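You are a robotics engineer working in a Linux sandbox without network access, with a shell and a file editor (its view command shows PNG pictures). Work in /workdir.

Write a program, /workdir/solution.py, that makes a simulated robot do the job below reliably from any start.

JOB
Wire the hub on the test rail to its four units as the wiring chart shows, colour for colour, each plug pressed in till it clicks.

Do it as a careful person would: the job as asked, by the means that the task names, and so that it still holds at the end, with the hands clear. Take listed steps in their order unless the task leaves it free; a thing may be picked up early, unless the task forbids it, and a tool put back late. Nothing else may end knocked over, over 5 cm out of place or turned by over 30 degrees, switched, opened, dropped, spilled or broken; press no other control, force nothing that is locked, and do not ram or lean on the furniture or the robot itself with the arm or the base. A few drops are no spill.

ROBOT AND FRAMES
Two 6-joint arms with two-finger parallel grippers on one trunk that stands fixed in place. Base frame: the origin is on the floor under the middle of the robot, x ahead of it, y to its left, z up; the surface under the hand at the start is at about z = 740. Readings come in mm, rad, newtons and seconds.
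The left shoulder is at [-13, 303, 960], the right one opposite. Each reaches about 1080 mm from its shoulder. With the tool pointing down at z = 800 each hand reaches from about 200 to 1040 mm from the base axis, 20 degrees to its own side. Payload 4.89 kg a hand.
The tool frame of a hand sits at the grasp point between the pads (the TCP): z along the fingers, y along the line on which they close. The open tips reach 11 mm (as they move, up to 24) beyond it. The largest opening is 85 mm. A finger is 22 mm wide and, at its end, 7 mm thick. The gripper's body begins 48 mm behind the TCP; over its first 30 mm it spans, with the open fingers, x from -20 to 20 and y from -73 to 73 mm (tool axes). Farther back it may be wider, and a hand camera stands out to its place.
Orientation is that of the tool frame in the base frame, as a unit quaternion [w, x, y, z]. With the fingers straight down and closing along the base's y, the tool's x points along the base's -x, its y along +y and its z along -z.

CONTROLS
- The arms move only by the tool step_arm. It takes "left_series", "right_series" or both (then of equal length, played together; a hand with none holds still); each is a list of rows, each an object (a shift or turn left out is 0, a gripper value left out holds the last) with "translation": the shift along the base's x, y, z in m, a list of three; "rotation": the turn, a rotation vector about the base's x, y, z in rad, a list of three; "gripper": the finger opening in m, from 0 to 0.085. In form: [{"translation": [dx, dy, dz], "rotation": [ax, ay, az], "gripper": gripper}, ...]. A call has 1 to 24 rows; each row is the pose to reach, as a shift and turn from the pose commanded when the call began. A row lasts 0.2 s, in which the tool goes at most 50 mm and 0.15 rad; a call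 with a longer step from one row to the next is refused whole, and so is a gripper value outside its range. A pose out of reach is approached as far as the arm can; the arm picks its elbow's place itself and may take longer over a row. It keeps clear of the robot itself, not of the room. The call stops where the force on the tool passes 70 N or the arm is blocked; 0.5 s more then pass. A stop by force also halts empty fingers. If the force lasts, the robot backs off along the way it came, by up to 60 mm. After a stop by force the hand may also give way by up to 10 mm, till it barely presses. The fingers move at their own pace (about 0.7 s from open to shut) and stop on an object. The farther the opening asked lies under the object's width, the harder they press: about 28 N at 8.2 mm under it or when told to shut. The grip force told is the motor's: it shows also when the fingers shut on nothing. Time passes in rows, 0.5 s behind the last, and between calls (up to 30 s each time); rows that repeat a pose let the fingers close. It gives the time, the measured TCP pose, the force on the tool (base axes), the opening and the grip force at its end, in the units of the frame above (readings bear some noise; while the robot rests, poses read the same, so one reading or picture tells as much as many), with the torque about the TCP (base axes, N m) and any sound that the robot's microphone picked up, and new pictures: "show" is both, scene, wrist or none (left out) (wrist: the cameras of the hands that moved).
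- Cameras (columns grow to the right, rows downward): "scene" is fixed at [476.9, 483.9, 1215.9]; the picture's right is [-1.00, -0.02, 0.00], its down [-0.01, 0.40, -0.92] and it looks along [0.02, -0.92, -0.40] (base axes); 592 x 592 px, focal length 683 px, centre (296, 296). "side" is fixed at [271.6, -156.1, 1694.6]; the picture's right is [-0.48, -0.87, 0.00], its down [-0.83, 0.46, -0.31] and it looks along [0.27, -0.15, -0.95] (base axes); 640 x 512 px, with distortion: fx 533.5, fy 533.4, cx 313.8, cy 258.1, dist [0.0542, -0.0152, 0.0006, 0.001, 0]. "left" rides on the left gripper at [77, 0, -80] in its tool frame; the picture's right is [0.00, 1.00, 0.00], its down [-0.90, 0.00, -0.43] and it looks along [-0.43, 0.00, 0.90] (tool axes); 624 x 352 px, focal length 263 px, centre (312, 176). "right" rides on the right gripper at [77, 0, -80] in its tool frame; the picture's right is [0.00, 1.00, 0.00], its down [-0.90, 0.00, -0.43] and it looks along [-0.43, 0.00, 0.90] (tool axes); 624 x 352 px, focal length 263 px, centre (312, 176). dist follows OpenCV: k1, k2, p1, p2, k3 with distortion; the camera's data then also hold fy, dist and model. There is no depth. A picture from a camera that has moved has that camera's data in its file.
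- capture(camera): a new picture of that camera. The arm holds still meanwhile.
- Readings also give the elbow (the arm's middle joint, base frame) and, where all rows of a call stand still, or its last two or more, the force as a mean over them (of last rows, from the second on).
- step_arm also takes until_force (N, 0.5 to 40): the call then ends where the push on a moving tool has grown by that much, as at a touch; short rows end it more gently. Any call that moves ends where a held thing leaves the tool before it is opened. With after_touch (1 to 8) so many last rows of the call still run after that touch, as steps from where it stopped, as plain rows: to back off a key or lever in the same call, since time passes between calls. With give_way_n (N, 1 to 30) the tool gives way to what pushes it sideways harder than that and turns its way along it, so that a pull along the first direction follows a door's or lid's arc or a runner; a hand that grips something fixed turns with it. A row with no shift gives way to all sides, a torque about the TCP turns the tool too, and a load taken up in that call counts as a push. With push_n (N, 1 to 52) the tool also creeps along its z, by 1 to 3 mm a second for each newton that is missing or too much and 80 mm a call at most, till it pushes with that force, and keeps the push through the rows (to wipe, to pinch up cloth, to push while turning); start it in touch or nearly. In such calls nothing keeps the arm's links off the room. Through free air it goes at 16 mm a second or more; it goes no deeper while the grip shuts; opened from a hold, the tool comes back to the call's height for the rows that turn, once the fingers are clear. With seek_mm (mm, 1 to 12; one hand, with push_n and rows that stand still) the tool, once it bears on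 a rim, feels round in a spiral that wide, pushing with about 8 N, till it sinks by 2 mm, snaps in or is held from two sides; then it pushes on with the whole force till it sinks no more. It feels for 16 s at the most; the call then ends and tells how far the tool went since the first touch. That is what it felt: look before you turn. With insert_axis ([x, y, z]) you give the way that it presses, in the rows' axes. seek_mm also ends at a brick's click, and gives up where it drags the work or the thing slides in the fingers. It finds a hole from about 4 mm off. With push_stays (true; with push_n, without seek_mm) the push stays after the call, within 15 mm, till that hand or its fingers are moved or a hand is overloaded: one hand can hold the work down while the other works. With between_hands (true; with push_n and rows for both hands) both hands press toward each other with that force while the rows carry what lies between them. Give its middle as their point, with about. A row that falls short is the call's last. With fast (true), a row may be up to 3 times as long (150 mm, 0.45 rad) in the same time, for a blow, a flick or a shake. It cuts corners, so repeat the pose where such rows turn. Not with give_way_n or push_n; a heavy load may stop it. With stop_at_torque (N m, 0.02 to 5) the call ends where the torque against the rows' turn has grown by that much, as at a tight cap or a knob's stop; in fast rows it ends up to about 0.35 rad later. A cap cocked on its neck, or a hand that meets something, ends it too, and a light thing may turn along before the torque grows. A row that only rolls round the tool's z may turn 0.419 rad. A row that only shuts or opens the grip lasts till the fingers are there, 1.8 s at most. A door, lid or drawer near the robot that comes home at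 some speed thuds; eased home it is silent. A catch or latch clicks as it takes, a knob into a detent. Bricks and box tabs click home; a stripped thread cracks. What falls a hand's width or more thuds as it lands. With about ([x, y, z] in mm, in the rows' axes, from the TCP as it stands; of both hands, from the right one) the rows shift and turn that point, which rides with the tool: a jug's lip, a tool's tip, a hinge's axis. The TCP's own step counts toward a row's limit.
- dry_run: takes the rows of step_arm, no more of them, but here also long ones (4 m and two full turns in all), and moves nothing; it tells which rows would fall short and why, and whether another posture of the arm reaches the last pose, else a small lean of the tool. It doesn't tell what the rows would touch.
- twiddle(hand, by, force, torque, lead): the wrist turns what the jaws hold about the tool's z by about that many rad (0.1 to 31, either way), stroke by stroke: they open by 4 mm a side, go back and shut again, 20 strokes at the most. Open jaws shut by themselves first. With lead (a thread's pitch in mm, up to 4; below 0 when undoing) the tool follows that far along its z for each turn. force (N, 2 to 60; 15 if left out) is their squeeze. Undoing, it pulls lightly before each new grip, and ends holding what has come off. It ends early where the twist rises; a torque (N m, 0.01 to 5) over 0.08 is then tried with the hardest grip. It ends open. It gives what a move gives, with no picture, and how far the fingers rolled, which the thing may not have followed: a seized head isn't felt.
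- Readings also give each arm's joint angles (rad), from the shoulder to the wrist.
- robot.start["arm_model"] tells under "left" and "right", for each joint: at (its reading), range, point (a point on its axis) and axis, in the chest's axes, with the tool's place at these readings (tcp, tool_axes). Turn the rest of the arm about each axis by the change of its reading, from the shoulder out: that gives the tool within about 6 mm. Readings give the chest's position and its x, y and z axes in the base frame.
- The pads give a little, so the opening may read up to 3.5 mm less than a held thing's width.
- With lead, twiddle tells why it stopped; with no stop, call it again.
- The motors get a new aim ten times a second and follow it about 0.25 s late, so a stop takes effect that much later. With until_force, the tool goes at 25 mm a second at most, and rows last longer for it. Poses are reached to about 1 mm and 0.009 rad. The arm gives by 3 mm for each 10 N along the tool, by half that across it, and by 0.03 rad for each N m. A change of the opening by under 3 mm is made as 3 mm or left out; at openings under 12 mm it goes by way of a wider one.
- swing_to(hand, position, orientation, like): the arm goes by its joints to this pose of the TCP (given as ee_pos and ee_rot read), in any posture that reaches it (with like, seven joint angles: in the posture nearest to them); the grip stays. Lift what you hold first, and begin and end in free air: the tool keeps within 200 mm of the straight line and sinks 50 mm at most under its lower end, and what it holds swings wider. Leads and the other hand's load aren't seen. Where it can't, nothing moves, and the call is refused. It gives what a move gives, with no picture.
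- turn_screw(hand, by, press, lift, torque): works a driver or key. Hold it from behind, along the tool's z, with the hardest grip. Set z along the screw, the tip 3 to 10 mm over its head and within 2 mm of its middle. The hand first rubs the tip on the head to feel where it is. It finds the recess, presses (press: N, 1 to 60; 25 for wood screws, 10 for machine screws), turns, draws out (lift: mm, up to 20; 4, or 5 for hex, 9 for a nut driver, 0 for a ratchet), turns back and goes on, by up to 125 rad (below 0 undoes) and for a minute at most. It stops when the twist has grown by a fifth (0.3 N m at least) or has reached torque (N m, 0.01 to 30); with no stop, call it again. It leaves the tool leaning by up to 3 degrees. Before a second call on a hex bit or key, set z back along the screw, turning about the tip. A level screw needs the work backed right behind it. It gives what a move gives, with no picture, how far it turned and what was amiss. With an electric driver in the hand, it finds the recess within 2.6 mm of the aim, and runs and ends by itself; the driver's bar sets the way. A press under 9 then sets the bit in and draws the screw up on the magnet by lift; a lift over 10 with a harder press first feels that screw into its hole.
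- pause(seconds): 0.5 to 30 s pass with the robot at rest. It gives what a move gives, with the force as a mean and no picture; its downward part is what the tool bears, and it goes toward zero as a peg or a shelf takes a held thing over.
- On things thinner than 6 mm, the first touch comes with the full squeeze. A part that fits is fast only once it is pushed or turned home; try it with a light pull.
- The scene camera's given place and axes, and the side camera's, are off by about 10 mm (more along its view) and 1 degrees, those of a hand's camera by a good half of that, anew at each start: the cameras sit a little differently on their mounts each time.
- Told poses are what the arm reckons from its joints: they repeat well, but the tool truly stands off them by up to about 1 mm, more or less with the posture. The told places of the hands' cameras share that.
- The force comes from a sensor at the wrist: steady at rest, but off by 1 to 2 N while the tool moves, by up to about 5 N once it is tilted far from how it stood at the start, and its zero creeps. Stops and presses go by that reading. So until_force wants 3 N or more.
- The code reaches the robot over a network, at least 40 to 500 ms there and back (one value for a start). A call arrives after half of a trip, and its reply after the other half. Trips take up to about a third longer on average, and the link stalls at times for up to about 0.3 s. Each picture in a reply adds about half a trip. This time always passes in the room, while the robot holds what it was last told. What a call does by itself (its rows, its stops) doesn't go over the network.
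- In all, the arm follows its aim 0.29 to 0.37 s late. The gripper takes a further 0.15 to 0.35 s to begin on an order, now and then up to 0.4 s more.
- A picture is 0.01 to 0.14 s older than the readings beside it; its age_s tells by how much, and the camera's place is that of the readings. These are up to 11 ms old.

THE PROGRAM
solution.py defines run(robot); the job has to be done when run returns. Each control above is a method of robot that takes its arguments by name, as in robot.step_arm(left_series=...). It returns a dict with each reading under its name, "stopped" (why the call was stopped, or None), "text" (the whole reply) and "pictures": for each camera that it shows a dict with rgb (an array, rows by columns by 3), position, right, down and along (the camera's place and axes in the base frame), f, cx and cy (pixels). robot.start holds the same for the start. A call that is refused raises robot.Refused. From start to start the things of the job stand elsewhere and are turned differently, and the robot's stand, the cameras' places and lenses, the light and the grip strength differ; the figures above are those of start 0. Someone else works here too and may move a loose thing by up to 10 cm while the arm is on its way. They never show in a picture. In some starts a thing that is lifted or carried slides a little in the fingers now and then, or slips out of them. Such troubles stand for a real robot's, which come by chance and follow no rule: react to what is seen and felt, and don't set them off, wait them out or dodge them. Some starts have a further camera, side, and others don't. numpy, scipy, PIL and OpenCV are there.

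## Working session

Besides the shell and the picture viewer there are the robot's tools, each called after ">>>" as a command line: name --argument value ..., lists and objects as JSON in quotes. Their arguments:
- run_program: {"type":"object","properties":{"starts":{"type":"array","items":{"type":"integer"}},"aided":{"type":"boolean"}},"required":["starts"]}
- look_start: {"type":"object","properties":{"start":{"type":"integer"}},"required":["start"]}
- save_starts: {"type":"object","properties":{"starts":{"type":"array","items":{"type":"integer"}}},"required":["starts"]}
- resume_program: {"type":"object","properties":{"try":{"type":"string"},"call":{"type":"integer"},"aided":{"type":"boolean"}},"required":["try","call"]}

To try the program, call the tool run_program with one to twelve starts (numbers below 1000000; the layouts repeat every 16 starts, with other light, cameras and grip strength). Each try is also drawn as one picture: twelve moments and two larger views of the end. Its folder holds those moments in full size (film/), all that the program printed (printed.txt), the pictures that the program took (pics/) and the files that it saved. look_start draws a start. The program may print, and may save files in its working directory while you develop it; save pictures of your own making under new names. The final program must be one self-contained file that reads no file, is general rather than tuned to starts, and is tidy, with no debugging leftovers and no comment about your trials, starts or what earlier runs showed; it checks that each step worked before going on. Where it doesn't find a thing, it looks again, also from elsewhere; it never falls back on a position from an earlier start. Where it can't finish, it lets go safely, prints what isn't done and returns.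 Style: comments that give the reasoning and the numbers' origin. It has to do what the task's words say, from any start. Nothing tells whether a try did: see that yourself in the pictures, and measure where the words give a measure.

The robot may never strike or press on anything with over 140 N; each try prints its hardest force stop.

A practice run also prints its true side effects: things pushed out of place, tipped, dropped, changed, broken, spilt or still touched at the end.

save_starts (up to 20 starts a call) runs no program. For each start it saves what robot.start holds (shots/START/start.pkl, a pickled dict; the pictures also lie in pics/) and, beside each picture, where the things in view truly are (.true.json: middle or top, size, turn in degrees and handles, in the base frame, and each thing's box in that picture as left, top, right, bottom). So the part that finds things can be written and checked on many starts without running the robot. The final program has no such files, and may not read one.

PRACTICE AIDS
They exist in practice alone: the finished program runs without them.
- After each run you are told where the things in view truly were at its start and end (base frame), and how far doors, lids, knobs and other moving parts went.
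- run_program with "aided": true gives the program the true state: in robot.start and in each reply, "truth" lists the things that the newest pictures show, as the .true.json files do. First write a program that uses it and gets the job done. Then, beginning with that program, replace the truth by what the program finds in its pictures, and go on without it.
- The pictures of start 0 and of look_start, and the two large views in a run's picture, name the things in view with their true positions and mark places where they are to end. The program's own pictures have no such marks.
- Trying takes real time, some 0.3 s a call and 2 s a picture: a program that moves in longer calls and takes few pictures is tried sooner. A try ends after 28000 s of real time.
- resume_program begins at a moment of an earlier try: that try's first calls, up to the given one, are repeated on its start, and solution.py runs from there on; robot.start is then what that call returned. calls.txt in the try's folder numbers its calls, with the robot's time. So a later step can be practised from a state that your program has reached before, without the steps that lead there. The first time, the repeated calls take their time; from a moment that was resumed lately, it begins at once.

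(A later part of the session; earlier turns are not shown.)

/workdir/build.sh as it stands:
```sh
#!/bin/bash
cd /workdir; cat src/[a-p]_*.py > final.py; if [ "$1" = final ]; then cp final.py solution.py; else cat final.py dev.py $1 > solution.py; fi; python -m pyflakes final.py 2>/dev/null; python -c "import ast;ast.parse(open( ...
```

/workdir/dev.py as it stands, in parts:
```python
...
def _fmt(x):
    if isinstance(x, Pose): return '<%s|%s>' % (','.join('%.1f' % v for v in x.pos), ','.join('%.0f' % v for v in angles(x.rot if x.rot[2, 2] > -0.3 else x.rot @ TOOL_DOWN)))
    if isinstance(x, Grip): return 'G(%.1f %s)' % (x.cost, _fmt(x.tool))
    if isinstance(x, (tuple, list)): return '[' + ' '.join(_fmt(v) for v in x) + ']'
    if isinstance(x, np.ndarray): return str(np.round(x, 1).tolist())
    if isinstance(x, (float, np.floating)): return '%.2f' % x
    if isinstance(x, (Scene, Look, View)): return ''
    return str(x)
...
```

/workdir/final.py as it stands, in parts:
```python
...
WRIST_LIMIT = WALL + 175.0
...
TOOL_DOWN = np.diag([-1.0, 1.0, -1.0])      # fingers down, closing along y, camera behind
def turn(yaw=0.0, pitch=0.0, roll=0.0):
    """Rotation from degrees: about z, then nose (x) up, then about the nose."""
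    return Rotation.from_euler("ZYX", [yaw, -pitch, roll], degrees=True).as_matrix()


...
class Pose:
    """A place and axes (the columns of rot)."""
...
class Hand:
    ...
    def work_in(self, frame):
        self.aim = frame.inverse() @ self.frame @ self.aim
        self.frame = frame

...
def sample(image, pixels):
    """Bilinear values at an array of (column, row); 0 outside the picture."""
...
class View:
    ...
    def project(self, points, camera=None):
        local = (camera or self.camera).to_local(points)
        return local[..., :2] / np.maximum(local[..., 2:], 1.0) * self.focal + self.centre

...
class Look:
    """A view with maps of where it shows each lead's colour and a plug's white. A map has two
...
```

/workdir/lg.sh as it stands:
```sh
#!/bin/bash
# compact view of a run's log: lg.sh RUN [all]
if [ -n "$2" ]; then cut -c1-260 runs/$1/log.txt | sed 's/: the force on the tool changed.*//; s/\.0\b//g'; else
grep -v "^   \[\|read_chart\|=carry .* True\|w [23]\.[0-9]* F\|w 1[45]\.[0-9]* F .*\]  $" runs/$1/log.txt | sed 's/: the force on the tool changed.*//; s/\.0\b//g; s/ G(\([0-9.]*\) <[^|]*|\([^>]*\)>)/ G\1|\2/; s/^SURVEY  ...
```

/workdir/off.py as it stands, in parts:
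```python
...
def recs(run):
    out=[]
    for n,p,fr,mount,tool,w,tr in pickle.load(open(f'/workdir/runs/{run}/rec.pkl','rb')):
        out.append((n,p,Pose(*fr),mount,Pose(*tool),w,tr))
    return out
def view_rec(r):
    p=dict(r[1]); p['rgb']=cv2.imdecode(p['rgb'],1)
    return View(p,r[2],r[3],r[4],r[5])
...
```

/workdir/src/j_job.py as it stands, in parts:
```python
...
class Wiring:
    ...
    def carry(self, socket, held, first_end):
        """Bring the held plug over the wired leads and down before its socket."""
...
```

```bash
cd /workdir && ./lg.sh 022_start8 all | tail -n +30 | grep -v "=carry .* True\|^SURVEY\|<free_plug\|w [23]\.[0-9]* F .*\]  $" | cut -c1-150 | tail -95
```

```text
 >wire 238  yellow <-157.5,252.6,5|87,-0,0> HUB 3 G(0.1 <-157.9,245.3,24.7|87,2,0>)
    call 246 t 587.00 <-159,244.9,24.5|87,2,0> w 14.80 F [-1.1, -0.5, 1.6]  
  =pick_plug 246 <-6.9,-0,19.7|-0,-2,0>
  =line_up 249 [<-6.1,-0,20|0,0,0> <-14,-17.1,74.2|0,-0,0>]
  =press 260 CLICK -6.7:2 -6.1:6 -5.7:10 -4.2:10 -3.7:12 -3:14 -0.1:7 yz [-0.5, 0.3] [0.3, -0.5] w 14.80
   [b [<-179.2,32.1,5|-12,-0,0> <-177.3,81.3,5|-13,-0,0>]]
 >wire 270  blue <-179.2,32.1,5|-12,-0,0> HUB 4 G(0.1 <-186.4,33.7,24.7|-12,2,0>)
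    call 278 t 659.90 <-185.9,33.6,24.5|-11,2,-0> w 15.20 F [-0.6, 0.5, 1.8]  
  =pick_plug 278 <-6.6,0,19.7|0,-2,-0>
  =line_up 281 [<-6.6,0,19.7|0,-0,-0> <-14.8,-50.9,73.8|0,0,-0>]
  =press 289 miss -6.7:3 -6.3:6 -6.2:11 -5.8:13 yz [-0.3, 0.5] [-1.2, 1.7] w 15.20
  =line_up 291 [<-6.6,0,19.7|-0,-1,-0> <-14.8,-51.1,73.7|0,1,-0>]
  =press 302 CLICK -7.4:3 -6.3:6 -5.9:11 -5.5:14 -3.7:12 -3.2:13 -0.1:6 yz [-0.7, 1] [0, -1.9] w 14.80
   [b [<-160.4,81.2,5|85,-0,0>]]
 >wire 312  blue <-160.4,81.2,5|85,-0,0> TELEMETRY G(2.4 <-167.6,74.4,28.7|86,2,-16>)
    call 319 t 747.20 <-167.2,74.7,27.8|87,2,-16> w 16.00 F [-1.5, -1.6, 5]  
  =pick_plug 319 <-6.2,0.4,23.9|-0,-2,-13>
  =line_up 322 [<-5.7,0.4,24|0,-2,-13> <-14.4,-200.4,77.3|0,2,-13>]
  =press 331 miss -7.1:4 -6.8:7 -6.1:10 -5.7:13 -5.6:16 yz [-0.8, 0.2] [-2.1, 2.2] w 16.00
  =line_up 333 [<-5.9,0.4,23.9|-0,-2,-13> <-14.6,-200.5,77.3|0,2,-13>]
  =press 342 miss -6.5:5 -6.2:8 -5.7:11 -5.3:15 yz [-0.5, 0.6] [-2, 2] w 15.60
  =line_up 344 [<-5.8,0.4,24|0,1,-13> <-13.5,-200.4,77.7|-0,-1,-13>]
  =press 352 miss -6.3:5 -6.3:9 -5.6:12 yz [-0.4, -0.6] [-2.3, 0.4] w 15.60
  =line_up 354 [<-5.5,0.5,24.2|0,-1,-15> <-14,-199.5,77.3|0,1,-15>]
  =press 363 miss -7.2:2 -6.5:7 -6.2:11 -5.7:15 -5.5:18 yz [-0.5, 0.1] [-0.9, 0.4] w 15.20
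  =line_up 365 [<-5.6,0.4,24.1|0,-1,-13> <-14,-200.4,77.5|0,1,-13>]
  =press 374 miss -6.8:3 -5.9:5 -5.6:6 -5.4:11 -5.3:18 yz [0.6, 0.1] [0.4, 2.3] w 15.20
  =line_up 376 [<-5.5,0.4,24.2|0,-1,-13> <-13.9,-200.4,77.6|0,1,-13>]
  =press 384 miss -7:7 -6.9:11 -6.7:17 yz [0.5, 0.6] [-0.8, 1.6] w 15.20
  =line_up 386 [None None]
 >put_back 386 G(2.4 <-167.6,74.4,28.7|86,2,-16>)
   [b [<-155.5,74.7,7.8|111,-24,1>]]
 >wire 400  blue <-155.5,74.7,7.8|111,-24,1> TELEMETRY G(2.1 <-161.7,75,31.6|112,-22,-14>)
    call 407 t 933.20 <-163.1,76.1,35.5|113,-22,-14> w 0.00 F [-3.4, -0.8, 7.7]  5 : the held thing left the tool; the comma 
  =pick_plug 407 None
   [b [<-147,71,8.1|107,-24,1>]]
 >free_plug 417  blue <-147,71,8.1|107,-24,1>
 >drag 417 G(0.9 <-140.9,22.4,41|69,-15,0>) <-115,-63.2,0|-50,-0,0>
    call 428 t 982.10 <-224.7,69.7,188.4|0,-20,-0> w 2.90 F [-1.6, 0.1, -0.3]  pop
   [b []]
 >drag 440 G(0.6 <-220.1,-107.7,111.4|29,-15,-0>) <-155,246.8,0|16,-0,0>
    call 445 t 1020.80 <-220,-107.8,111.2|29,-15,-0> w 0.00 F [-1, 0.2, 0.5]  
   [b [<-79.9,-67.7,22.8|60,-7,-56> <-28.6,-44,3.9|20,-6,70>]]
 >drag 455 G(0.9 <-179.2,-110.2,54.1|-55,15,0>) <-125.8,117.9,0|-21,-0,0>
   [b [<-201,-8.2,7.6|-30,1,-23> <-252.7,4.7,9.5|-2,11,-31>]]
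 >wire 473  blue <-201,-8.2,7.6|-30,1,-23> HUB 4 G(0.7 <-203,3.9,30.1|-30,3,-23>)
    call 480 t 1106.50 <-203.2,3.3,28.3|-28,3,-23> w 15.20 F [-2.2, -0.6, 1.4]  
  =pick_plug 480 <-6.3,0,22.9|-0,-3,-1>
  =line_up 483 [<-6.2,0,23|-0,-1,-1> <-14.7,-50.9,77.1|0,1,-1>]
  =press 494 CLICK -7:3 -6.4:5 -5.9:8 -5.7:13 -3.7:12 -3.4:13 0.1:8 yz [-0.9, 0.1] [0.3, -1.1] w 14.80
   [b [<-138.8,-6.3,8.8|68,0,47>]]
 >free_plug 504  blue <-138.8,-6.3,8.8|68,0,47>
 >drag 504 G(4.5 <-152.5,-47.6,26.6|-81,30,-0>) <-39.4,-42.3,0|-23,-0,0>
   [b [<-163.7,15.4,8.7|68,-9,89>]]
 >free_plug 522  blue <-163.7,15.4,8.7|68,-9,89>
 >drag 522 G(0.9 <-178.2,-23.5,30.5|74,-15,-0>) <-40.4,-28.2,0|-23,-0,0>
   [b [<-9.5,-52.8,49.8|-5,-16,-13>]]
 >free_plug 539  blue <-9.5,-52.8,49.8|-5,-16,-13>
 >drag 539 G(0.5 <-45.3,-51,70.6|-2,15,0>) <-130.5,-62.2,0|0,-0,0>
    call 545 t 1257.70 <-49,-52.7,76.3|-2,15,-0> w 2.90 F [-7.1, -0.1, 2.4]  3 
   [b [<-52.5,-24.1,7.2|-14,-5,-11> <-107.7,7,6.3|23,5,-66>]]
 >free_plug 561  blue <-52.5,-24.1,7.2|-14,-5,-11>
 >drag 561 G(2.9 <-149.3,10.6,34.4|-28,-15,0>) <-87.5,-90.9,0|0,-0,0>
   [b [<-136.2,-102.9,7.4|-26,-1,-24> <-180,-37.4,9.2|41,10,-28>]]
 >wire 578  blue <-180,-37.4,9.2|41,10,-28> HUB 4 G(1.8 <-194.7,-37.4,31.2|42,12,-23>)
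    call 586 t 1354.20 <-192.9,-37.2,29.9|42,12,-22> w 15.20 F [-1.8, -1.1, 1.6]  
  =pick_plug 586 <-5.3,-0.2,23.8|-0,-2,5>
  =line_up 589 [<-5,-0.2,24.4|0,-0,5> <-13.1,-53.1,78.5|-0,0,5>]
  =press 597 miss -5.5:5 -5.4:8 -5.1:13 yz [-0.2, -0] [-1, 0.8] w 15.20
  =line_up 599 [<-5.4,-0.2,25.5|0,-0,5> <-13.5,-53.2,79.5|-0,0,5>]
  =press 609 miss -6.4:2 -5.4:5 -5.2:8 -5.1:11 -4.7:16 -4.6:20 yz [-0.3, 0.2] [-0.8, 2.4] w 15.20
  =line_up 611 [<-5.6,-0.2,25.6|0,1,5> <-13.1,-53.1,79.7|0,-1,5>]
  =press 619 miss -6.4:7 -6.3:10 -6.1:13 yz [0.2, -0.1] [-0.5, 1.8] w 15.20
  =line_up 621 [<-5.6,-0.2,25.8|0,1,6> <-13,-53.7,79.9|0,-1,6>]
  =press 632 CLICK -5.2:4 -4.7:7 -3.6:9 -2.9:11 -2.4:14 0.8:10 yz [-0.1, -1] [-1.6, -0.5] w 15.20
   [b [<-107.3,-124.2,13.6|-126,-34,-73>]]
 >free_plug 642  blue <-107.3,-124.2,13.6|-126,-34,-73>
 >drag 642 G(1.9 <-78.7,-87.8,58.9|49,15,-0>) <-166.1,32.1,0|50,-0,0>
   [b [<-153.9,-117.5,10.4|-134,-29,-17>]]
 >free_plug 659  blue <-153.9,-117.5,10.4|-134,-29,-17>
 >drag 659 G(0.6 <-133.5,-96.4,45.8|44,-15,-0>) <-176.1,108.4,0|50,-0,0>
   [b [<-185.3,-82.3,9.2|-157,-24,-5>]]
 >free_plug 676  blue <-185.3,-82.3,9.2|-157,-24,-5>
 >drag 676 G(0.5 <-154.6,-69.5,43.8|22,-15,0>) <-174,79.9,0|50,-0,0>
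   [b [<-171.1,-108.9,8|-141,-23,0>]]
 >free_plug 693  blue <-171.1,-108.9,8|-141,-23,0>
 >drag 693 G(0.6 <-147.5,-89.6,40.5|38,-15,0>) <-158.4,161.1,0|50,-0,0>
   [b [<-198.4,-42,8.1|-179,-21,-0>]]
 >free_plug 710  blue <-198.4,-42,8.1|-179,-21,-0>
 >drag 710 G(0.6 <-169.5,-41,38.1|-0,-15,0>) <-149.6,64,0|50,-0,0>
   [b [<-179.1,-98.7,8.5|-148,-23,-3>]]
   [b [<-179.1,-98.7,8.3|-148,-23,-2>]]
 >free_plug 735  blue <-179.1,-98.7,8.3|-148,-23,-2>
 >drag 735 G(0.5 <-150.5,-80.9,42|31,-15,0>) <-160.5,115.7,0|50,-0,0>
END real 1057.34
```

```bash
cd /workdir && cat > st.py <<'EOF'
# first ends: where the other end came to lie, and what was done next
import sys,glob,re
SY={"REC":205,"AIR":125,"HUB 1":51,"HUB 2":17,"HUB 3":-17,"HUB 4":-51,"COM":-125,"TEL":-205}
def poses(line,c):
    m=re.search(r'\[%s \[(.*?)\]\]'%c,line)
    return [[round(float(x)) for x in re.split('[,|]',p)] for p in re.findall('<(.*?)>',m[1])] if m else []
for d in sorted(sum((glob.glob(f'/workdir/runs/{a}_start*') for a in sys.argv[1:]),[])):
    L=open(d+'/log.txt').read().split('\n'); scene=None; pend=None; seen=set()
    for l in L:
        if l.startswith('   ['):
            scene=l
            if pend and len(pend)==4: pend.append(poses(l,pend[0]))
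        m=re.match(r' >(wire|free_plug|drag) \d+ +(\w+)? ?(?:<(.*?)> (\w+ ?\d?)? ?(?:G\(([\d.]+))?)?',l)
        if m:
            if pend and len(pend)==5 and m[1]!='drag':
                c,a,b,s,r=pend
                print(d.split('/')[-1][:3]+'_'+d.split('start')[-1].ljust(2),c,s.ljust(5),'way %4d'%(SY[s]-a[1]),'other dy %3d'%(b[0][1]-a[1]) if b else '',' -> rel',[[p[0],p[1]-SY[s]]+p[2:] for p in r],m[1],m[5] or '')
                pend=None
            if m[1]=='wire' and m[2] not in seen:
                c=m[2][0]; P=poses(scene,c); a=[round(float(x)) for x in re.split('[,|]',m[3])]
                s=m[4].strip(); s=s if 'HUB' in s else s[:3]
                cur=[c,a,[p for p in P if p[:2]!=a[:2]],s]; name=m[2]
        if '=press' in l and 'CLICK' in l and name not in seen: pend=cur; seen.add(name)
EOF
python st.py 019 020 022 | sort -k2,3
```

```text
022_6  b HUB 4 way -206   -> rel [[-144, 73, 11, 131, -9, -77]] free_plug 
022_7  b HUB 4 way  -95 other dy  66  -> rel [[-172, 146, 5, 90, 0, 0]] wire 2.4
022_8  b HUB 4 way  -83 other dy  49  -> rel [[-160, 132, 5, 85, 0, 0]] wire 2.4
022_9  b HUB 4 way -100 other dy  19  -> rel [[-169, 124, 5, 88, 0, 0]] free_plug 
019_0  b TEL   way -272 other dy  49  -> rel [[-200, 149, 5, 104, 0, 0]] wire 0.1
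020_1  b TEL   way -276 other dy  51  -> rel [[-200, 148, 5, 103, 0, 0]] wire 0.1
020_2  b TEL   way -248 other dy  56  -> rel [[-198, 147, 5, 103, 0, 0]] wire 0.1
020_4  b TEL   way -249 other dy  64  -> rel [[-203, 151, 5, 104, 0, 0]] wire 0.1
020_4  g COM   way  -21 other dy  35  -> rel [[-95, 106, 5, 57, 0, 0]] wire 0.1
022_8  g COM   way   -5 other dy  39  -> rel [[-75, 100, 5, 48, 0, 0]] wire 0.1
022_9  g COM   way    4 other dy -51  -> rel [[-134, -112, 5, -74, 0, 0]] wire 1.1
019_0  g HUB 1 way  174 other dy -47  -> rel [[-200, -144, 5, -105, 0, 0]] wire 0.1
020_1  g HUB 1 way  147 other dy -50  -> rel [[-180, -158, 5, -108, 0, 0]] wire 0.1
020_2  g HUB 1 way  156 other dy -55  -> rel [[-193, -144, 5, -101, 0, 0]] wire 0.1
020_5  g HUB 1 way  165 other dy -51  -> rel [[-200, -146, 7, -96, -4, 1]] wire 0.1
022_6  g HUB 1 way  163 other dy -46  -> rel [[-195, -143, 5, -102, 0, 0]] wire 0.1
022_7  g HUB 1 way  162 other dy -47  -> rel [[-188, -146, 5, -99, 0, 0]] wire 0.1
019_0  r HUB 2 way    5 other dy -51  -> rel [[-108, -114, 5, -63, 0, 0]] wire 0.1
020_1  r HUB 2 way   25 other dy -54  -> rel [[-142, -118, 5, -78, 0, 0]] wire 2.3
020_2  r HUB 2 way   33 other dy -51  -> rel [[-150, -118, 5, -80, 0, 0]] wire 1.5
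020_4  r HUB 2 way   31 other dy -61  -> rel [[-171, -101, 5, -64, 0, 0]] free_plug 
020_5  r HUB 2 way   54 other dy  53  -> rel [[-10, 17, 5, 0, -4, 65]] free_plug 
022_6  r HUB 2 way   12 other dy -35  -> rel [[-17, -97, 5, -20, 0, 0]] wire 0.1
022_7  r HUB 2 way   17 other dy -56  -> rel [[-132, -116, 5, -74, 0, 0]] wire 0.1
022_8  r HUB 2 way   37 other dy -46  -> rel [[-150, -118, 5, -72, 0, 0]] wire 0.1
022_9  r HUB 2 way   39 other dy -32  -> rel [[-134, -114, 5, -66, 0, 0]] wire 0.1
019_0  y AIR   way  -64 other dy  51  -> rel [[-156, 124, 5, 78, 0, 0]] wire 0.1
020_1  y AIR   way  -22 other dy -43  -> rel [[-54, -91, 6, -34, 0, 9]] free_plug 
020_2  y AIR   way  -20 other dy  48  -> rel [[-120, 115, 5, 69, 0, 0]] wire 0.1
020_4  y AIR   way  -14 other dy  52  -> rel [[-121, 115, 5, 69, 0, 0]] wire 1.1
022_7  y AIR   way  -17 other dy  59  -> rel [[-130, 116, 5, 65, 0, 0]] wire 0.1
022_8  y AIR   way  -68 other dy  51  -> rel [[-158, 128, 5, 87, 0, 0]] wire 0.1
022_9  y AIR   way  -36 other dy -46  -> rel [[-42, -80, 6, -28, -3, -58]] free_plug 
022_6  y HUB 3 way -123 other dy 124  -> rel [[-200, 153, 5, 105, 0, 0]] wire 0.1
022_10 b HUB 4 way  -67 other dy  39  -> rel [[-150, 119, 5, 80, 0, 0]] wire 2.4
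022_13 b HUB 4 way  -44 other dy  78  -> rel [[-173, 127, 5, 89, 0, 0]] wire 2.4
022_15 b HUB 4 way  -95 other dy  50  -> rel [[-164, 135, 5, 87, 0, 0]] wire 2.4
019_19 b TEL   way -221 other dy  48  -> rel [[-223, 119, 5, 108, 0, 0]] wire 0.1
020_12 b TEL   way -264 other dy  35  -> rel [[-195, 149, 5, 101, 0, 0]] wire 0.1
020_14 b TEL   way -289 other dy 106  -> rel [[-215, 147, 5, 108, 0, 0]] wire 0.1
022_11 b TEL   way -148 other dy  48  -> rel [[-184, 144, 5, 96, 0, 0]] wire 0.1
022_10 g COM   way  -73 other dy  46  -> rel [[-159, 123, 5, 71, 0, 0]] wire 0.1
022_15 g COM   way   -6 other dy  31  -> rel [[-150, 65, 5, 65, 0, 0]] wire 3.4
019_19 g HUB 1 way  163 other dy -49  -> rel [[-196, -144, 5, -103, 0, 0]] wire 0.1
020_12 g HUB 1 way  141 other dy -36  -> rel [[-149, -160, 5, -135, 0, 0]] free_plug 
020_14 g HUB 1 way  168 other dy -46  -> rel [[-190, -145, 5, -100, 0, 0]] wire 0.1
022_11 g HUB 1 way  167 other dy -51  -> rel [[-200, -146, 6, -98, -4, 6]] wire 0.1
022_13 g HUB 1 way  162 other dy -51  -> rel [[-198, -147, 6, -93, -4, 4]] wire 0.1
019_19 r HUB 2 way    4 other dy -54  -> rel [[-112, -114, 5, -65, 0, 0]] wire 0.1
020_12 r HUB 2 way   23 other dy -50  -> rel [[-136, -114, 5, -68, 0, 0]] wire 0.1
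020_14 r HUB 2 way   74 other dy  52  -> rel [[-78, 68, 4, 45, -2, 82]] free_plug 
022_10 r HUB 2 way  115 other dy -49  -> rel [[-174, -145, 5, -87, 0, 0]] wire 0.1
022_11 r HUB 2 way  -20 other dy  39  -> rel [[-110, 111, 5, 64, 0, 0]] wire 0.1
022_13 r HUB 2 way   66 other dy  52  -> rel [[-169, 13, 12, -174, 22, -60]] free_plug 
022_15 r HUB 2 way   24 other dy -48  -> rel [[-134, -117, 5, -74, 0, 0]] free_plug 
019_19 y AIR   way  -37 other dy -45  -> rel [[-59, -101, 6, -42, -3, 14]] free_plug 
020_12 y AIR   way  -31 other dy  32  -> rel [[-112, 117, 5, 66, 0, 0]] wire 0.1
020_14 y AIR   way  -53 other dy  54  -> rel [[-150, 122, 5, 82, 0, 0]] wire 0.1
022_10 y AIR   way    0 other dy  58  -> rel [[-112, 110, 5, 65, 0, 0]] wire 0.1
022_13 y AIR   way  -47 other dy -86  -> rel [[-115, -111, 5, -65, 0, 0]] wire 1.3
022_15 y AIR   way   -9 other dy  53  -> rel [[-112, 113, 5, 65, 0, 0]] wire 0.1
022_11 y HUB 3 way  -98 other dy  13  -> rel [[-143, 119, 3, 71, -1, 79]] free_plug 
```

```bash
cd /workdir && sed -n 150,183p runs/022_start6/log.txt | cut -c1-330; grep -n "^ *7[2-5][0-9]\b" runs/022_start6/calls.txt | cut -c1-200 | sed -n 1,22p
```

```text
SURVEY call 646 looks 290 t 1686.60 cpu 6 seated 4  0.60 0.62 0.65 0.85
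   [g [<-212.3,-91.7,8.5|-157,9,-17> <-123.7,-102.5,6.0|105,7,6>]] [b [<-142.7,-35.4,5.5|35,6,-1> <-146.4,-15.6,8.6|5,3,86>]]
 >drag 646 G(3.4 <-58.3,-57.8,26.3|-20,15,-0>) <-384.1,-30.0,0.0|60,-0,0>
    call 652 t 1706.40 <-58.1,-58.1,25.9|-20,15,0> w 3.00 F [1.3, -0.6, -0.8]  
SURVEY call 671 looks 297 t 1756.60 cpu 9 seated 4  0.64 0.65 0.67 0.78
   [g [<-226.3,-200.2,6.6|-142,7,4>]] [b [<-142.1,-35.5,5.0|33,-0,0> <-147.4,-15.4,15.2|9,21,-74>]]
 >drag 671 G(0.7 <-294.8,-101.4,26.3|33,-15,0>) <-265.2,192.7,0.0|58,-0,0>
SURVEY call 691 looks 310 t 1807.80 cpu 8 seated 4  0.58 0.65 0.66 0.79
   [g [<-226.6,-199.9,6.8|-142,7,4>]] [b [<-141.9,-35.4,6.1|32,5,0> <-148.4,-17.5,8.9|3,2,82>]]
 >wire 691  blue <-141.9,-35.4,6.1|32,5,0> HUB 4 G(7.3 <-151.7,-44.7,28.3|31,17,6>)
  =pick_plug 697 None
SURVEY call 707 looks 324 t 1845.00 cpu 3 seated 4  0.60 0.63 0.65 0.89
   [g [<-226.4,-200.6,5.6|-143,8,5> <-356.3,-239.1,5.5|-106,7,-1>]] [b [<-141.7,-35.3,5.0|33,-0,0> <-149.8,-15.6,8.9|4,3,79>]]
 >wire 707  green <-356.3,-239.1,5.5|-106,7,-1> COMPASS G(0.7 <-352.1,-225.9,26.9|-106,19,-1>)
    call 715 t 1865.50 <-352.3,-225.1,26.6|-105,18,-1> w 15.20 F [1.5, -1.0, -1.4]  
  =pick_plug 715 <-7.0,0.0,24.5|0,-12,-0>
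  =carry 718 True
  =line_up 719 [<-7.1,0.0,24.4|0,-11,-0> <-19.7,-124.7,76.8|0,11,-0>]
  =press 736 miss -2.6:8 -2.5:11 -2.4:17 yz [-61.4, -0.8] [-0.4, 1.7] w 14.80
  =line_up 738 [<-7.1,0.0,23.9|0,-11,-0> <-19.7,-124.7,76.4|0,11,-0>]
  =press 754 miss -2.5:2 -2.5:8 -2.4:13 yz [-61.6, -1.0] [-1.5, 1.6] w 14.80
  =line_up 756 [<-7.0,0.0,23.9|0,-11,-0> <-19.5,-124.8,76.3|0,11,-0>]
  =press 773 miss -2.7:8 -2.6:11 -2.5:16 yz [-61.1, -1.0] [1.5, 1.2] w 14.80
  =line_up 775 [<-6.8,0.0,23.8|0,-12,-0> <-19.4,-124.7,76.5|0,12,-0>]
  =press 792 miss -2.8:8 -2.7:11 -2.6:18 yz [-61.4, -1.0] [-0.0, 1.6] w 14.80
  =line_up 794 [<-6.9,0.0,23.7|0,-12,-0> <-19.5,-124.7,76.4|0,12,-0>]
  =press 811 miss -2.8:8 -2.7:11 -2.6:17 yz [-61.7, -1.1] [-0.4, 1.6] w 14.80
  =line_up 813 [<-6.9,0.0,23.5|0,-11,-0> <-19.4,-124.7,76.1|0,11,-0>]
  =press 830 miss -2.8:3 -2.7:7 -2.7:10 -2.6:17 yz [-61.2, -0.9] [-0.1, 1.5] w 14.80
  =line_up 832 [<-6.8,0.0,23.5|-0,-12,-0> <-19.4,-124.8,76.1|0,12,-0>]
  =press 849 miss -2.8:3 -2.7:7 -2.7:10 -2.6:18 yz [-61.5, -0.9] [-0.2, 3.3] w 14.80
 >put_back 850 G(0.7 <-352.1,-225.9,26.9|-106,19,-1>)
  !! 852 [the right forearm leant on something, up to 63 N]
    call 852 t 2133.00 <-306.4,-238.5,96.8|-154,20,2> w 15.20 F [0.7, -0.9, -1.6]  8 : the arm was blocked (forearm on somethi 
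720:720 1889.7 s step_arm
721:721 1891.3 s step_arm
722:722 1892.8 s step_arm
723:723 1894.4 s step_arm
724:724 1896.0 s step_arm
725:725 1897.6 s step_arm
726:726 1899.2 s step_arm
727:727 1900.8 s step_arm
728:728 1902.3 s step_arm
729:729 1904.0 s step_arm
730:730 1905.5 s step_arm
731:731 1907.1 s step_arm
732:732 1908.7 s step_arm
733:733 1910.3 s step_arm
734:734 1911.8 s step_arm
735:735 1913.4 s step_arm
736:736 1916.8 s step_arm
737:737 1919.5 s step_arm
738:738 1920.7 s step_arm
739:739 1923.2 s step_arm
740:740 1924.8 s step_arm
741:741 1926.4 s step_arm
```

```bash
cd /workdir && f(){ ./lg.sh $1 all | grep -v "=carry .* True\|^SURVEY\|<free_plug\|w [23]\.[0-9]* F .*\]  $\|=line_up .*<\|=pick_plug .*<\|w 1[45]\.[0-9]* F .*\]  $\|fit_rail\|read_chart" | sed -E 's/([0-9])\.[0-9]+([,|> ])/\1\2/g; s/ yz .*//' | cut -c1-210; }; f 022_start13 | tail -n +20 | head -62
```

```text
 >wire 197  red <-178,-49,5|-10,-0,0> HUB 2 G(0 <-185,-48,24|-10,2,-0>)
  =press 219 CLICK -6.7:2 -5.9:5 -5.6:9 -5.4:13 -3.7:13 -3:14 0.4:9
   [r [<-169,30,11|-174,22,-60>]] [b [<-179,29,5|-15,-0,0> <-184,67,5|-21,-0,0>]]
 >free_plug 229  red <-169,30,11|-174,22,-60>
 >drag 229 G(1 <-118,65,26|-8,15,0>) <-37,220,0|50,-0,0>
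    call 236 t 565 <-135,107,33|13,15,-0> w 2 F [2, 0, 0]  7 
    call 238 t 569 <-161,102,122|13,15,-0> w 16 F [-0, 1, -0.7]  pop
   [r [<-52,119,5|34,-0,0>]] [y [<-134,187,5|81,-0,0>]] [b [<-184,67,5|-21,-0,0>]]
 >drag 252 G(1 <-333,89,26|77,-30,0>) <9,43,0|8,-0,0>
   [r [<-52,119,5|34,-0,0>]] [y [<-134,187,5|81,-0,0>]] [b []]
 >drag 276 G(1 <-335,85,26|83,-30,0>) <11,110,0|18,-0,0>
   [r [<-52,119,5|35,-0,0>]] [y [<-133,186,5|82,-0,0>]] [b [<-188,71,4|-23,-7,1>]]
 >wire 300  yellow <-133,186,5|82,-0,0> AIRSPEED G(0 <-134,178,24|82,2,-0>)
  =press 322 CLICK -5.8:4 -5.7:9 -4:9 -3.5:10 -3.2:13 0.2:8
   [r [<-52,120,5|35,-0,0>]] [b [<-188,70,5|-25,-0,0> <-177,29,5|-13,-0,0>]]
 >free_plug 332  red <-52,120,5|35,-0,0>
 >drag 332 G(2 <-112,79,26|32,15,-0>) <-87,35,0|0,-0,0>
    call 339 t 825 <-141,91,33|32,15,-0> w 2 F [0, 0, -0.4]  6 
    call 341 t 829 <-162,78,122|32,15,-0> w 15 F [-0, 1, -1.5]  pop
   [r [<-89,128,5|54,-0,0>]] [y [<-27,115,5|22,-0,0>]] [b [<-188,70,5|-24,-0,0> <-177,29,5|-14,-0,0>]]
 >wire 355  red <-89,128,5|54,-0,0> RECEIVER G(0 <-94,122,24|54,2,0>)
  =press 376 CLICK -6.3:3 -5.5:6 -5.5:8 -3.8:10 -3.3:12 -2.9:14 0.4:10
   [y [<-14,102,5|13,-0,0>]] [b [<-177,29,5|-14,-0,0> <-187,70,5|-24,-0,0>]]
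 >free_plug 392  yellow <-14,102,5|13,-0,0>
 >drag 392 G(2 <-69,90,26|6,15,0>) <-141,-127,0|0,-0,0>
    call 399 t 971 <-118,46,33|6,15,-0> w 2 F [1, 1, -0.8]  9 
    call 401 t 975 <-142,43,122|6,15,-0> w 16 F [-0, 0, -1.2]  pop
   [r [<-116,-0,5|-66,-6,7>]] [y [<-41,66,5|15,-0,0>]] [b [<-206,-6,5|-32,-0,0> <-188,71,5|-21,-0,0>]]
 >free_plug 415  red <-116,-0,5|-66,-6,7>
 >drag 415 G(0 <-131,32,26|-63,15,0>) <-30,136,0|21,-0,0>
   [r [<-136,92,5|-58,-0,0>]] [y [<-41,67,5|15,-0,0>]] [b [<-206,-6,5|-32,-0,0> <-188,71,5|-21,-0,0>]]
 >wire 433  red <-136,92,5|-58,-0,0> HUB 2 G(0 <-140,98,24|-58,2,0>)
  =press 452 miss -7:2 -6.5:6 -6.4:9 -6.2:12
  =press 465 CLICK -8.3:2 -7.1:4 -6.7:6 -6.4:10 -6.1:13 -4:13 -3.7:14 -0.2:9
   [y [<-41,66,5|14,-0,0>]] [b [<-206,-6,5|-32,-0,0> <-188,71,5|-21,-0,0>]]
 >free_plug 475  yellow <-41,66,5|14,-0,0>
 >drag 475 G(3 <-71,58,26|15,15,-0>) <-128,58,0|0,-0,0>
    call 482 t 1160 <-135,88,33|15,15,-0> w 2 F [-0, 0, -0.3]  10 
   [r [<-44,24,5|-34,-0,0>]] [y [<-107,121,5|60,-0,0>]] [b [<-206,-6,5|-32,-0,0> <-188,71,5|-20,-0,0>]]
 >wire 498  yellow <-107,121,5|60,-0,0> AIRSPEED G(0 <-111,115,24|60,2,0>)
  =press 519 CLICK -6:5 -5.8:9 -4.4:8 -3.9:10 -3.2:12 0.1:8
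   [r [<-47,32,5|-37,-0,0>]] [b [<-206,-6,5|-32,-0,0> <-188,71,5|-21,-0,0>]]
 >free_plug 529  red <-47,32,5|-37,-0,0>
 >drag 529 G(0 <-76,54,26|-34,15,-0>) <-92,-42,0|0,-0,0>
    call 536 t 1283 <-144,23,32|-34,15,-0> w 2 F [2, 2, 0.5]  11 
    call 538 t 1288 <-165,37,121|-34,15,0> w 15 F [0, 1, -1.6]  pop
   [r [<-123,19,7|-63,-8,-12>]] [y [<-84,-38,5|-44,-0,0>]] [b [<-206,-6,5|-32,-0,0>]]
 >wire 552  yellow <-84,-38,5|-44,-0,0> HUB 3 G(0 <-90,-33,24|-44,2,0>)
  =press 572 CLICK -6.5:3 -6:6 -5.1:8 -4.2:10 -3.8:12 -0.4:9
   [r [<-91,5,5|-54,-0,0>]] [b [<-206,-6,5|-32,-0,0> <-188,70,5|-21,-0,0>]]
 >wire 582  red <-91,5,5|-54,-0,0> HUB 2 G(4 <-99,16,26|-54,22,-0>)
  =press 601 miss -7.5:6 -7.5:10 -7.4:12
  =press 610 miss -7.7:6 -7.4:9 -7.4:12
  =press 622 CLICK -7.3:5 -6.8:9 -6.4:12 -4.4:12 -4:13 -0.9:8
   [b [<-206,-6,5|-32,-0,0> <-188,70,5|-21,-0,0>]]
 >wire 632  blue <-206,-6,5|-32,-0,0> HUB 4 G(0 <-212,-2,24|-32,2,0>)
  =press 654 CLICK -7:2 -6.2:3 -5.9:7 -5.7:11 -3.9:10 -3.3:14 -0:8
   [b [<-173,76,5|89,-0,0>]]
 >wire 664  blue <-173,76,5|89,-0,0> TELEMETRY G(2 <-179,68,28|89,2,-16>)
    call 672 t 1568 <-179,69,27|89,2,-15> w 16 F [-0, 1, -0.2]  
  =press 686 CLICK -6.6:3 -5.9:5 -5.5:9 -5.2:13 -3.4:12 -3:14 0.3:7
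  
```

```bash
cd /workdir && cat > x4.py <<'EOF'

def _run(robot):
    import re
    src=open('/dev/null')
    job = Wiring(robot); H = job.hand
    H.work_in(Pose([686.5, -269.7, 740], np.eye(3))); H.wrist_limit = WRIST_LIMIT
    held = Pose([-7.0,0.0,24.5], turn(0,-12,0) @ TOOL_DOWN)
    f = robot.step_arm
    def g(**kw):
        d = robot.dry_run(right_series=kw['right_series'])
        print('DRY', {k: v for k, v in d.items() if k != 'pictures'})
        r = f(**kw)
        print('REPLY', r['text'][:700], list(r))
        return r
    robot.step_arm = g
    print(job.carry('COMPASS', held, True), _fmt(H.pose), _fmt(H.aim))
    print(robot.start.get('arm_model', {}).get('right'))
EOF
./build.sh x4.py; grep -n "SURVEY\|>wire" runs/022_start6/log.txt | head -3 >/dev/null
```

```text
(no output)
```

>>> resume_program --try "022_start6" --call 715 --aided true

```text
start 6: the program ran to its end; ended at 1886 s after 6 calls; force stops 0; side effects: rail green lead a is still touched; picture: runs/023_start6/film.png
truly, at the start (base frame, mm): red signal lead middle [549.0, -304.0, 744.0]; red lead plug middle [640.0, -308.0, 745.0], turned -110.0 degrees; red lead plug middle [636.0, -357.0, 745.0], turned -111.0 degrees; yellow signal lead middle [497.0, -68.0, 743.0]; yellow lead plug middle [594.0, -61.0, 745.0], turned -100.0 degrees; yellow lead plug middle [585.0, -108.0, 745.0], turned -100.0 degrees; green signal lead middle [455.0, -440.0, 743.0]; green lead plug middle [535.0, -387.0, 745.0], turned -71.0 degrees; green lead plug middle [551.0, -432.0, 745.0], turned -71.0 degrees; blue signal lead middle [532.0, -246.0, 746.0]; blue lead plug middle [623.0, -235.0, 746.0], turned -93.0 degrees; blue lead plug middle [595.0, -187.0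, 749.0], turned 172.0 degrees; tail servo middle [587.0, 78.0, 762.0], turned 0.0 degrees; tail servo middle [587.0, 130.0, 762.0], turned 0.0 degrees; servo arm middle [487.0, 181.0, 759.0], turned -90.0 degrees; thumb nut middle [487.0, 235.0, 764.0], turned -90.0 degrees
truly, at the end (base frame, mm): red signal lead middle [610.0, -154.0, 776.0]; red lead plug middle [679.0, -252.0, 794.0], turned -91.0 degrees; red lead plug middle [679.0, -65.0, 794.0], turned -89.0 degrees; yellow signal lead middle [592.0, -216.0, 777.0]; yellow lead plug middle [679.0, -145.0, 794.0], turned -89.0 degrees; yellow lead plug middle [679.0, -286.0, 794.0], turned -91.0 degrees; green signal lead middle [618.0, -385.0, 759.0]; green lead plug middle [643.0, -470.0, 795.0], turned 25.0 degrees; green lead plug middle [571.0, -403.0, 747.0], turned -122.0 degrees; blue signal lead middle [455.0, -328.0, 743.0]; blue lead plug middle [545.0, -305.0, 746.0], turned 122.0 degrees; blue lead plug middle [537.0, -286.0, 749.0], turned -67.0 degrees; wiring chart middle [852.0, -311.0, 873.0], turned -93.0 degrees; servo arm middle [487.0, 289.0, 759.0], turned -90.0 degrees; thumb nut middle [487.0, 235.0, 764.0], turned -90.0 degrees; clamp bar middle [487.0, 385.0, 746.0], turned -90.0 degrees
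ame': 'wiring chart', 'centre': [852.0, -311.0, 873.0], 'size': [420.0, 193.0, 265.0], 'yaw': -93.0, 'tilt': 0, 'foot_top_z': [740.0, 1005.0]}, {'name': 'servo arm', 'centre': [487.0, 289.0, 759.0], 'size': [12.0, 36.0, 10.0], 'yaw': -90.0, 'tilt': 0, 'foot_top_z': [754.0, 764.0]}, {'name': 'thumb nut', 'centre': [487.0, 235.0, 764.0], 'size': [25.0, 25.0, 20.0], 'yaw': -90.0, 'tilt': 0, 'foot_top_z': [754.0, 774.0]}, {'name': 'clamp bar', 'centre': [487.0, 385.0, 746.0], 'size': [86.0, 13.0, 13.0], 'yaw': -90.0, 'tilt': 0, 'foot_top_z': [740.0, 753.0]}]}
REPLY time_s: 1886.0
left_ee_pos: [419.8, 329.9, 1119.9]
left_ee_rot: [0.0, 0.0, 1.0, 0.0]
left_ft_force: [-2.2, -0.1, 0.2]
left_torque: [0.04, -0.33, 0.0]
left_grip_width: 85.1
left_gripper_force: 0.0
left_joint angles: [-0.124, -0.351, 0.0, 1.915, 1.564, 1.571, -0.122]
left_elbow: [-84.0, 395.1, 1358.9]
right_ee_pos: [637.8, -456.7, 816.3]
right_ee_rot: [0.108, 0.528, 0.837, -0.089]
right_ft_force: [1.7, -1.4, -1.7]
right_torque: [0.1, 0.21, -0.05]
right_grip_width: 15.2
right_gripper_force: 28.4
right_joint angles: [-0.194, 0.473, 0.0, 1.981, 2.595, 1.815, 0.915]
right_elbow: [251.8, -451.1, 1338.1]
right joints allow a turn about the tool's z of: [2.094, -3.84]
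chest position: [-0.0, -0.0, 959 ['stopped', 'text', 'time_s', 'left_ee_pos', 'left_ee_rot', 'left_ft_force', 'left_torque', 'left_grip_width', 'left_gripper_force', 'left_joint angles', 'left_elbow', 'right_ee_pos', 'right_ee_rot', 'right_ft_force', 'right_torque', 'right_grip_width', 'right_gripper_force', 'right_joint angles', 'right_elbow', "right joints allow a turn about the tool's z of", 'chest position', 'chest axes', 'head pan, tilt', 'truth', 'pictures']
True <-48.7,-187.0,76.3|-64,16,-2> <-38.9,-125.0,76.7|0,12,0>
{'at': [-0.53355, -0.57788, 0.0, 2.19074, 1.61251, 1.5708, -0.5339], 'range': [[-2.96706, 2.96706], [-1.65806, 1.95477], [0.0, 0.0], [0.03491, 2.86234], [-1.15192, 4.76475], [-2.96706, 2.96706], [-3.05433, 3.05433]], 'point': [[60.0, -420.0, 0.0], [130.2, -301.2, 0.0], [130.2, -301.2, 0.0], [-136.3, -295.9, 356.0], [200.9, -495.1, 339.5], [265.5, -385.8, 339.5], [351.5, -436.6, 239.5]], 'axis': [[0.0, 0.0, 1.0], [0.5086, 0.861, 0.0], [0.0, 0.0, 0.0], [0.5086, 0.861, 0.0], [-0.5086, -0.861, 0.0], [-0.861, 0.5086, 0.0003], [-0.0003, 0.0001, -1.0]], 'slides': [False, False, False, False, False, False, False], 'tcp': [351.5, -436.6, 97.4], 'tool_axes': [[-1.0, -0.0002, 0.0003], [-0.0002, 1.0, 0.0001], [-0.0003, 0.0001, -1.0]]}
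```

```bash
cd /workdir && python - <<'EOF'
import re
t=open('runs/023_start6/printed.txt').read()
for m in re.finditer(r"^DRY (.*)$",t,re.M): print('DRY',m[1].split("'truth'")[0][:1500],'\n')
for m in re.finditer(r"^(right_ee_pos|right_joint angles|stopped).*$",t,re.M): print(m[0][:200])
EOF
```

```text
DRY {'stopped': None, 'text': "right hand would fall short: row 15, 16, 17, 18, 19, 20, 21, 22, 23, 24 (row 15: the arm would meet the robot's body; short by 8.0 mm and 0.157 rad; no clear posture reaches the last pose from here; it does with the tool turned by [-0.175, 0.192, -0.035] rad about the base axes)", 'right hand would fall short': "row 15, 16, 17, 18, 19, 20, 21, 22, 23, 24 (row 15: the arm would meet the robot's body; short by 8.0 mm and 0.157 rad; no clear posture reaches the last pose from here; it does with the tool turned by [-0.175, 0.192, -0.035] rad about the base axes)",  

DRY {'stopped': None, 'text': 'every row is in reach', 'every row is in reach': '',  

DRY {'stopped': None, 'text': 'every row is in reach', 'every row is in reach': '',  

right_ee_pos: [334.6, -456.5, 837.7]
right_joint angles: [-0.447, -0.253, 0.0, 2.78, 2.724, 1.772, 0.66]
right_ee_pos: [569.2, -456.3, 837.3]
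right_joint angles: [-0.222, 0.312, 0.0, 2.168, 2.625, 1.81, 0.887]
right_ee_pos: [637.8, -456.7, 816.3]
right_joint angles: [-0.194, 0.473, 0.0, 1.981, 2.595, 1.815, 0.915]
```

```bash
cd /workdir && cat > fl.sh <<'EOF'
#!/bin/bash
./lg.sh $1 all | grep -v "=carry .* True\|<free_plug\|w [23]\.[0-9]* F .*\]  $\|=line_up .*<\|=pick_plug .*<\|w 1[45]\.[0-9]* F .*\]  $\|fit_rail\|read_chart" | sed -E 's/([0-9])\.[0-9]+([,|> ])/\1\2/g; s/ yz .*//; s/^SURVEY call [0-9]+ looks ([0-9]+) .*seated ([0-9]) (LOST)?.*/L\1 n\2 \3/; s/CLICK.*/CLICK/; s/\|(-?[0-9]+),-?0,-?0>/|\1>/g' | sed -E ':a;N;$!ba;s/(L[0-9]+ n[0-9] (LOST)?)\n +/\1 /g' | cut -c1-230
EOF
chmod +x fl.sh; ./fl.sh 022_start6 | head -52
cat > map.py <<'EOF'
# map.py RUN LOOK... : top-down mosaics of whole surveys (first look number of each)
from off import *
import sys
R=recs(sys.argv[1]); ims=[]
X,Y=np.meshgrid(np.arange(30,-400,-1.25),np.arange(320,-330,-1.25),indexing='ij')
for a in sys.argv[2:]:
    stack=[];ws=[]
    for r in R[int(a):int(a)+7]:
        v=view_rec(r); L=Look(v); p=v.project(np.stack([X,Y,0*X+4],-1))
        stack.append(sample(L.light,p)); ws.append(sample(L.clear,p)*(sample(L.clear,p)>.99)/(1e3+(X-L.eye[0])**2+(Y-L.eye[1])**2))
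    k=np.argmax(ws,0); im=np.take_along_axis(np.array(stack),k[None,...,None],0)[0]
    im=np.ascontiguousarray(np.uint8(np.clip(im[...,::-1]*140,0,255))); cv2.putText(im,a,(5,335),0,.6,(0,0,0),2); ims.append(im)
while len(ims)%3 and len(ims)>2: ims.append(ims[0]*0)
cv2.imwrite('v/a.png',np.vstack([np.hstack(ims[i:i+3]) for i in range(0,len(ims),3)]))
EOF
```

```text
L10 n0  [r [<-47,-37,5|-20> <-51,-87,5|-21>]] [y [<-102,161,5|-10> <-93,209,5|-10>]] [g [<-136,-162,5|19> <-152,-117,5|19>]] [b [<-64,34,6|-3,-7,-0> <-91,82,8|53,5,80>]]
 >drag 25 G(1 <-253,209,26|87,30,0>) <-47,33,0|10>
L23 n0  [r [<-47,-37,5|-20> <-51,-87,5|-21>]] [y [<-173,172,5|-3> <-176,222,5|-2>]] [g [<-136,-162,5|19> <-152,-117,5|19>]] [b [<-64,34,6|-3,-7,-1> <-91,82,8|53,5,80>]]
 >drag 49 G(1 <-208,-6,26|-53,-30,0>) <-144,-2,0|-27>
L36 n0  [r [<-181,-30,5|-25> <-168,4,5|-27>]] [y [<-173,172,5|-3> <-176,221,5|-2>]] [g [<-136,-162,5|19> <-152,-117,5|19>]] [b [<-184,54,5|-27,-8,0>]]
 >drag 73 G(1 <-290,-189,26|-71,30,0>) <3,-21,0|-19>
L49 n0  [r [<-181,-30,5|-25> <-168,5,5|-27>]] [y [<-173,172,5|-4> <-176,221,5|-2>]] [g [<-181,-158,5|-15> <-181,-111,5|-15>]] [b [<-184,54,6|-28,-8,-0>]]
 >drag 97 G(1 <-333,96,26|86,-30,0>) <13,80,0|15>
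L62 n0  [r [<-181,-30,5|-24> <-168,4,5|-27>]] [y [<-174,172,5|-3> <-176,221,5|-1>]] [g [<-181,-158,5|-15> <-181,-111,5|-15>]] [b [<-185,58,6|-29,-9,-0> <-175,84,13|16,16,73>]]
 >wire 121  red <-168,4,5|-27> HUB 2 G(0 <-174,8,24|-27,2,0>)
  =press 143 CLICK
L77 n1  [r [<-16,-80,5|-20>]] [y [<-173,172,5|-3> <-176,221,5|-2>]] [g [<-181,-158,5|-15> <-181,-111,5|-15>]] [b [<-102,114,7|41,-10,-8>]]
 >drag 159 G(1 <-180,-15,26|-28,-30,0>) <-225,-62,0|-58>
L90 n1  [r [<-239,-69,6|-108,-4,-0>]] [y [<-174,172,5|-3> <-176,221,5|-1>]] [g [<-181,-158,5|-15> <-181,-111,5|-15>]] [b [<-167,47,6|-26,-8,0> <-163,67,12|21,12,-73>]]
 >wire 177  red <-239,-69,6|-108,-4,-0> RECEIVER G(0 <-237,-63,24|-108,-2,-0>)
  =press 199 CLICK
L99 n2  [y [<-173,172,5|-4> <-175,223,5|1>]] [g [<-181,-158,5|-15> <-181,-111,5|-15>]] [b [<-109,94,15|-76,-5,-26> <-104,107,2|-38,-48,-37>]]
 >wire 215  green <-181,-111,5|-15> HUB 1 G(0 <-188,-109,24|-15,2,-0>)
  =press 237 CLICK
L114 n3  [y [<-174,172,5|-3> <-175,224,5|0>]] [g [<-194,-91,5|-102>]] [b [<-109,94,16|-75,-7,-24> <-98,111,10|-15,-3,-57>]]
 >wire 247  green <-194,-91,5|-102> COMPASS G(0 <-193,-84,24|-102,2,0>)
  =press 269 CLICK
L123 n4  [y [<-173,172,5|-3> <-175,223,5|0>]] [b [<-109,94,15|-76,-6,-26> <-105,107,1|-41,-51,-43>]]
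 >free_plug 285  yellow <-173,172,5|-3>
 >drag 285 G(1 <-229,173,26|-3,-15,0>) <-26,-62,0|0>
L136 n4  [y [<-182,229,5|19> <-197,106,5|-16>]] [b [<-108,92,15|-75,-6,-25>]]
 >wire 309  yellow <-197,106,5|-16> HUB 3 G(0 <-204,108,24|-16,2,0>)
  =press 331 CLICK
L151 n5  [y [<-200,135,5|105>]] [b [<-104,91,12|-73,-11,-14> <-94,107,11|-15,-6,-35>]]
 >wire 341  yellow <-200,135,5|105> AIRSPEED G(0 <-198,128,24|105,2,0>)
  =press 360 miss -6.1:3 -5.7:5 -5.6:9 -5.6:12
  =press 373 CLICK
L161 n6  [b [<-104,91,11|-71,-16,-8>]]
 >free_plug 389  blue <-104,91,11|-71,-16,-8>
 >drag 389 G(1 <-149,133,26|-31,-15,0>) <-36,73,0|26>
L174 n6  [b [<-102,108,11|-52,-2,-20>]]
 >free_plug 413  blue <-102,108,11|-52,-2,-20>
 >drag 413 G(1 <-136,148,26|-47,15,0>) <-40,59,0|7>
L187 n6  [b [<-148,154,5|-35>]]
 >wire 437  blue <-148,154,5|-35> HUB 4 G(0 <-154,159,24|-35,2,0>)
  =press 458 CLICK
L202 n7  [b [<-144,21,10|131,-9,-77>]]
 >free_plug 474  blue <-144,21,10|131,-9,-77>
 >drag 474 G(3 <-101,-36,26|-68,15,0>) <-108,-104,0|-50>
    call 481 t 1285 <-132,-42,32|-84,15,-0> w 2 F [1, -0, -2]  6 
L215 n6 LOST [g [<-36,-117,6|-39,-2,5>]] [b []]
 >wire 497  green <-36,-117,6|-39,-2,5> COMPASS G(1 <-47,-114,28|-41,10,11>)
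  =press 515 miss -6.4:3 -5.9:6 -5.5:9 -5.4:13
  =press 527 CLICK
L231 n7  [b []]
 >free_plug 543  blue <-139,22,12|132>
 >drag 543 G(3 <-101,-29,26|-66,15,-0>) <-112,-100,0|-50>
```

```bash
cd /workdir && python map.py 022_start6 10 36 62 77 99 202
```

```text
(no output)
```

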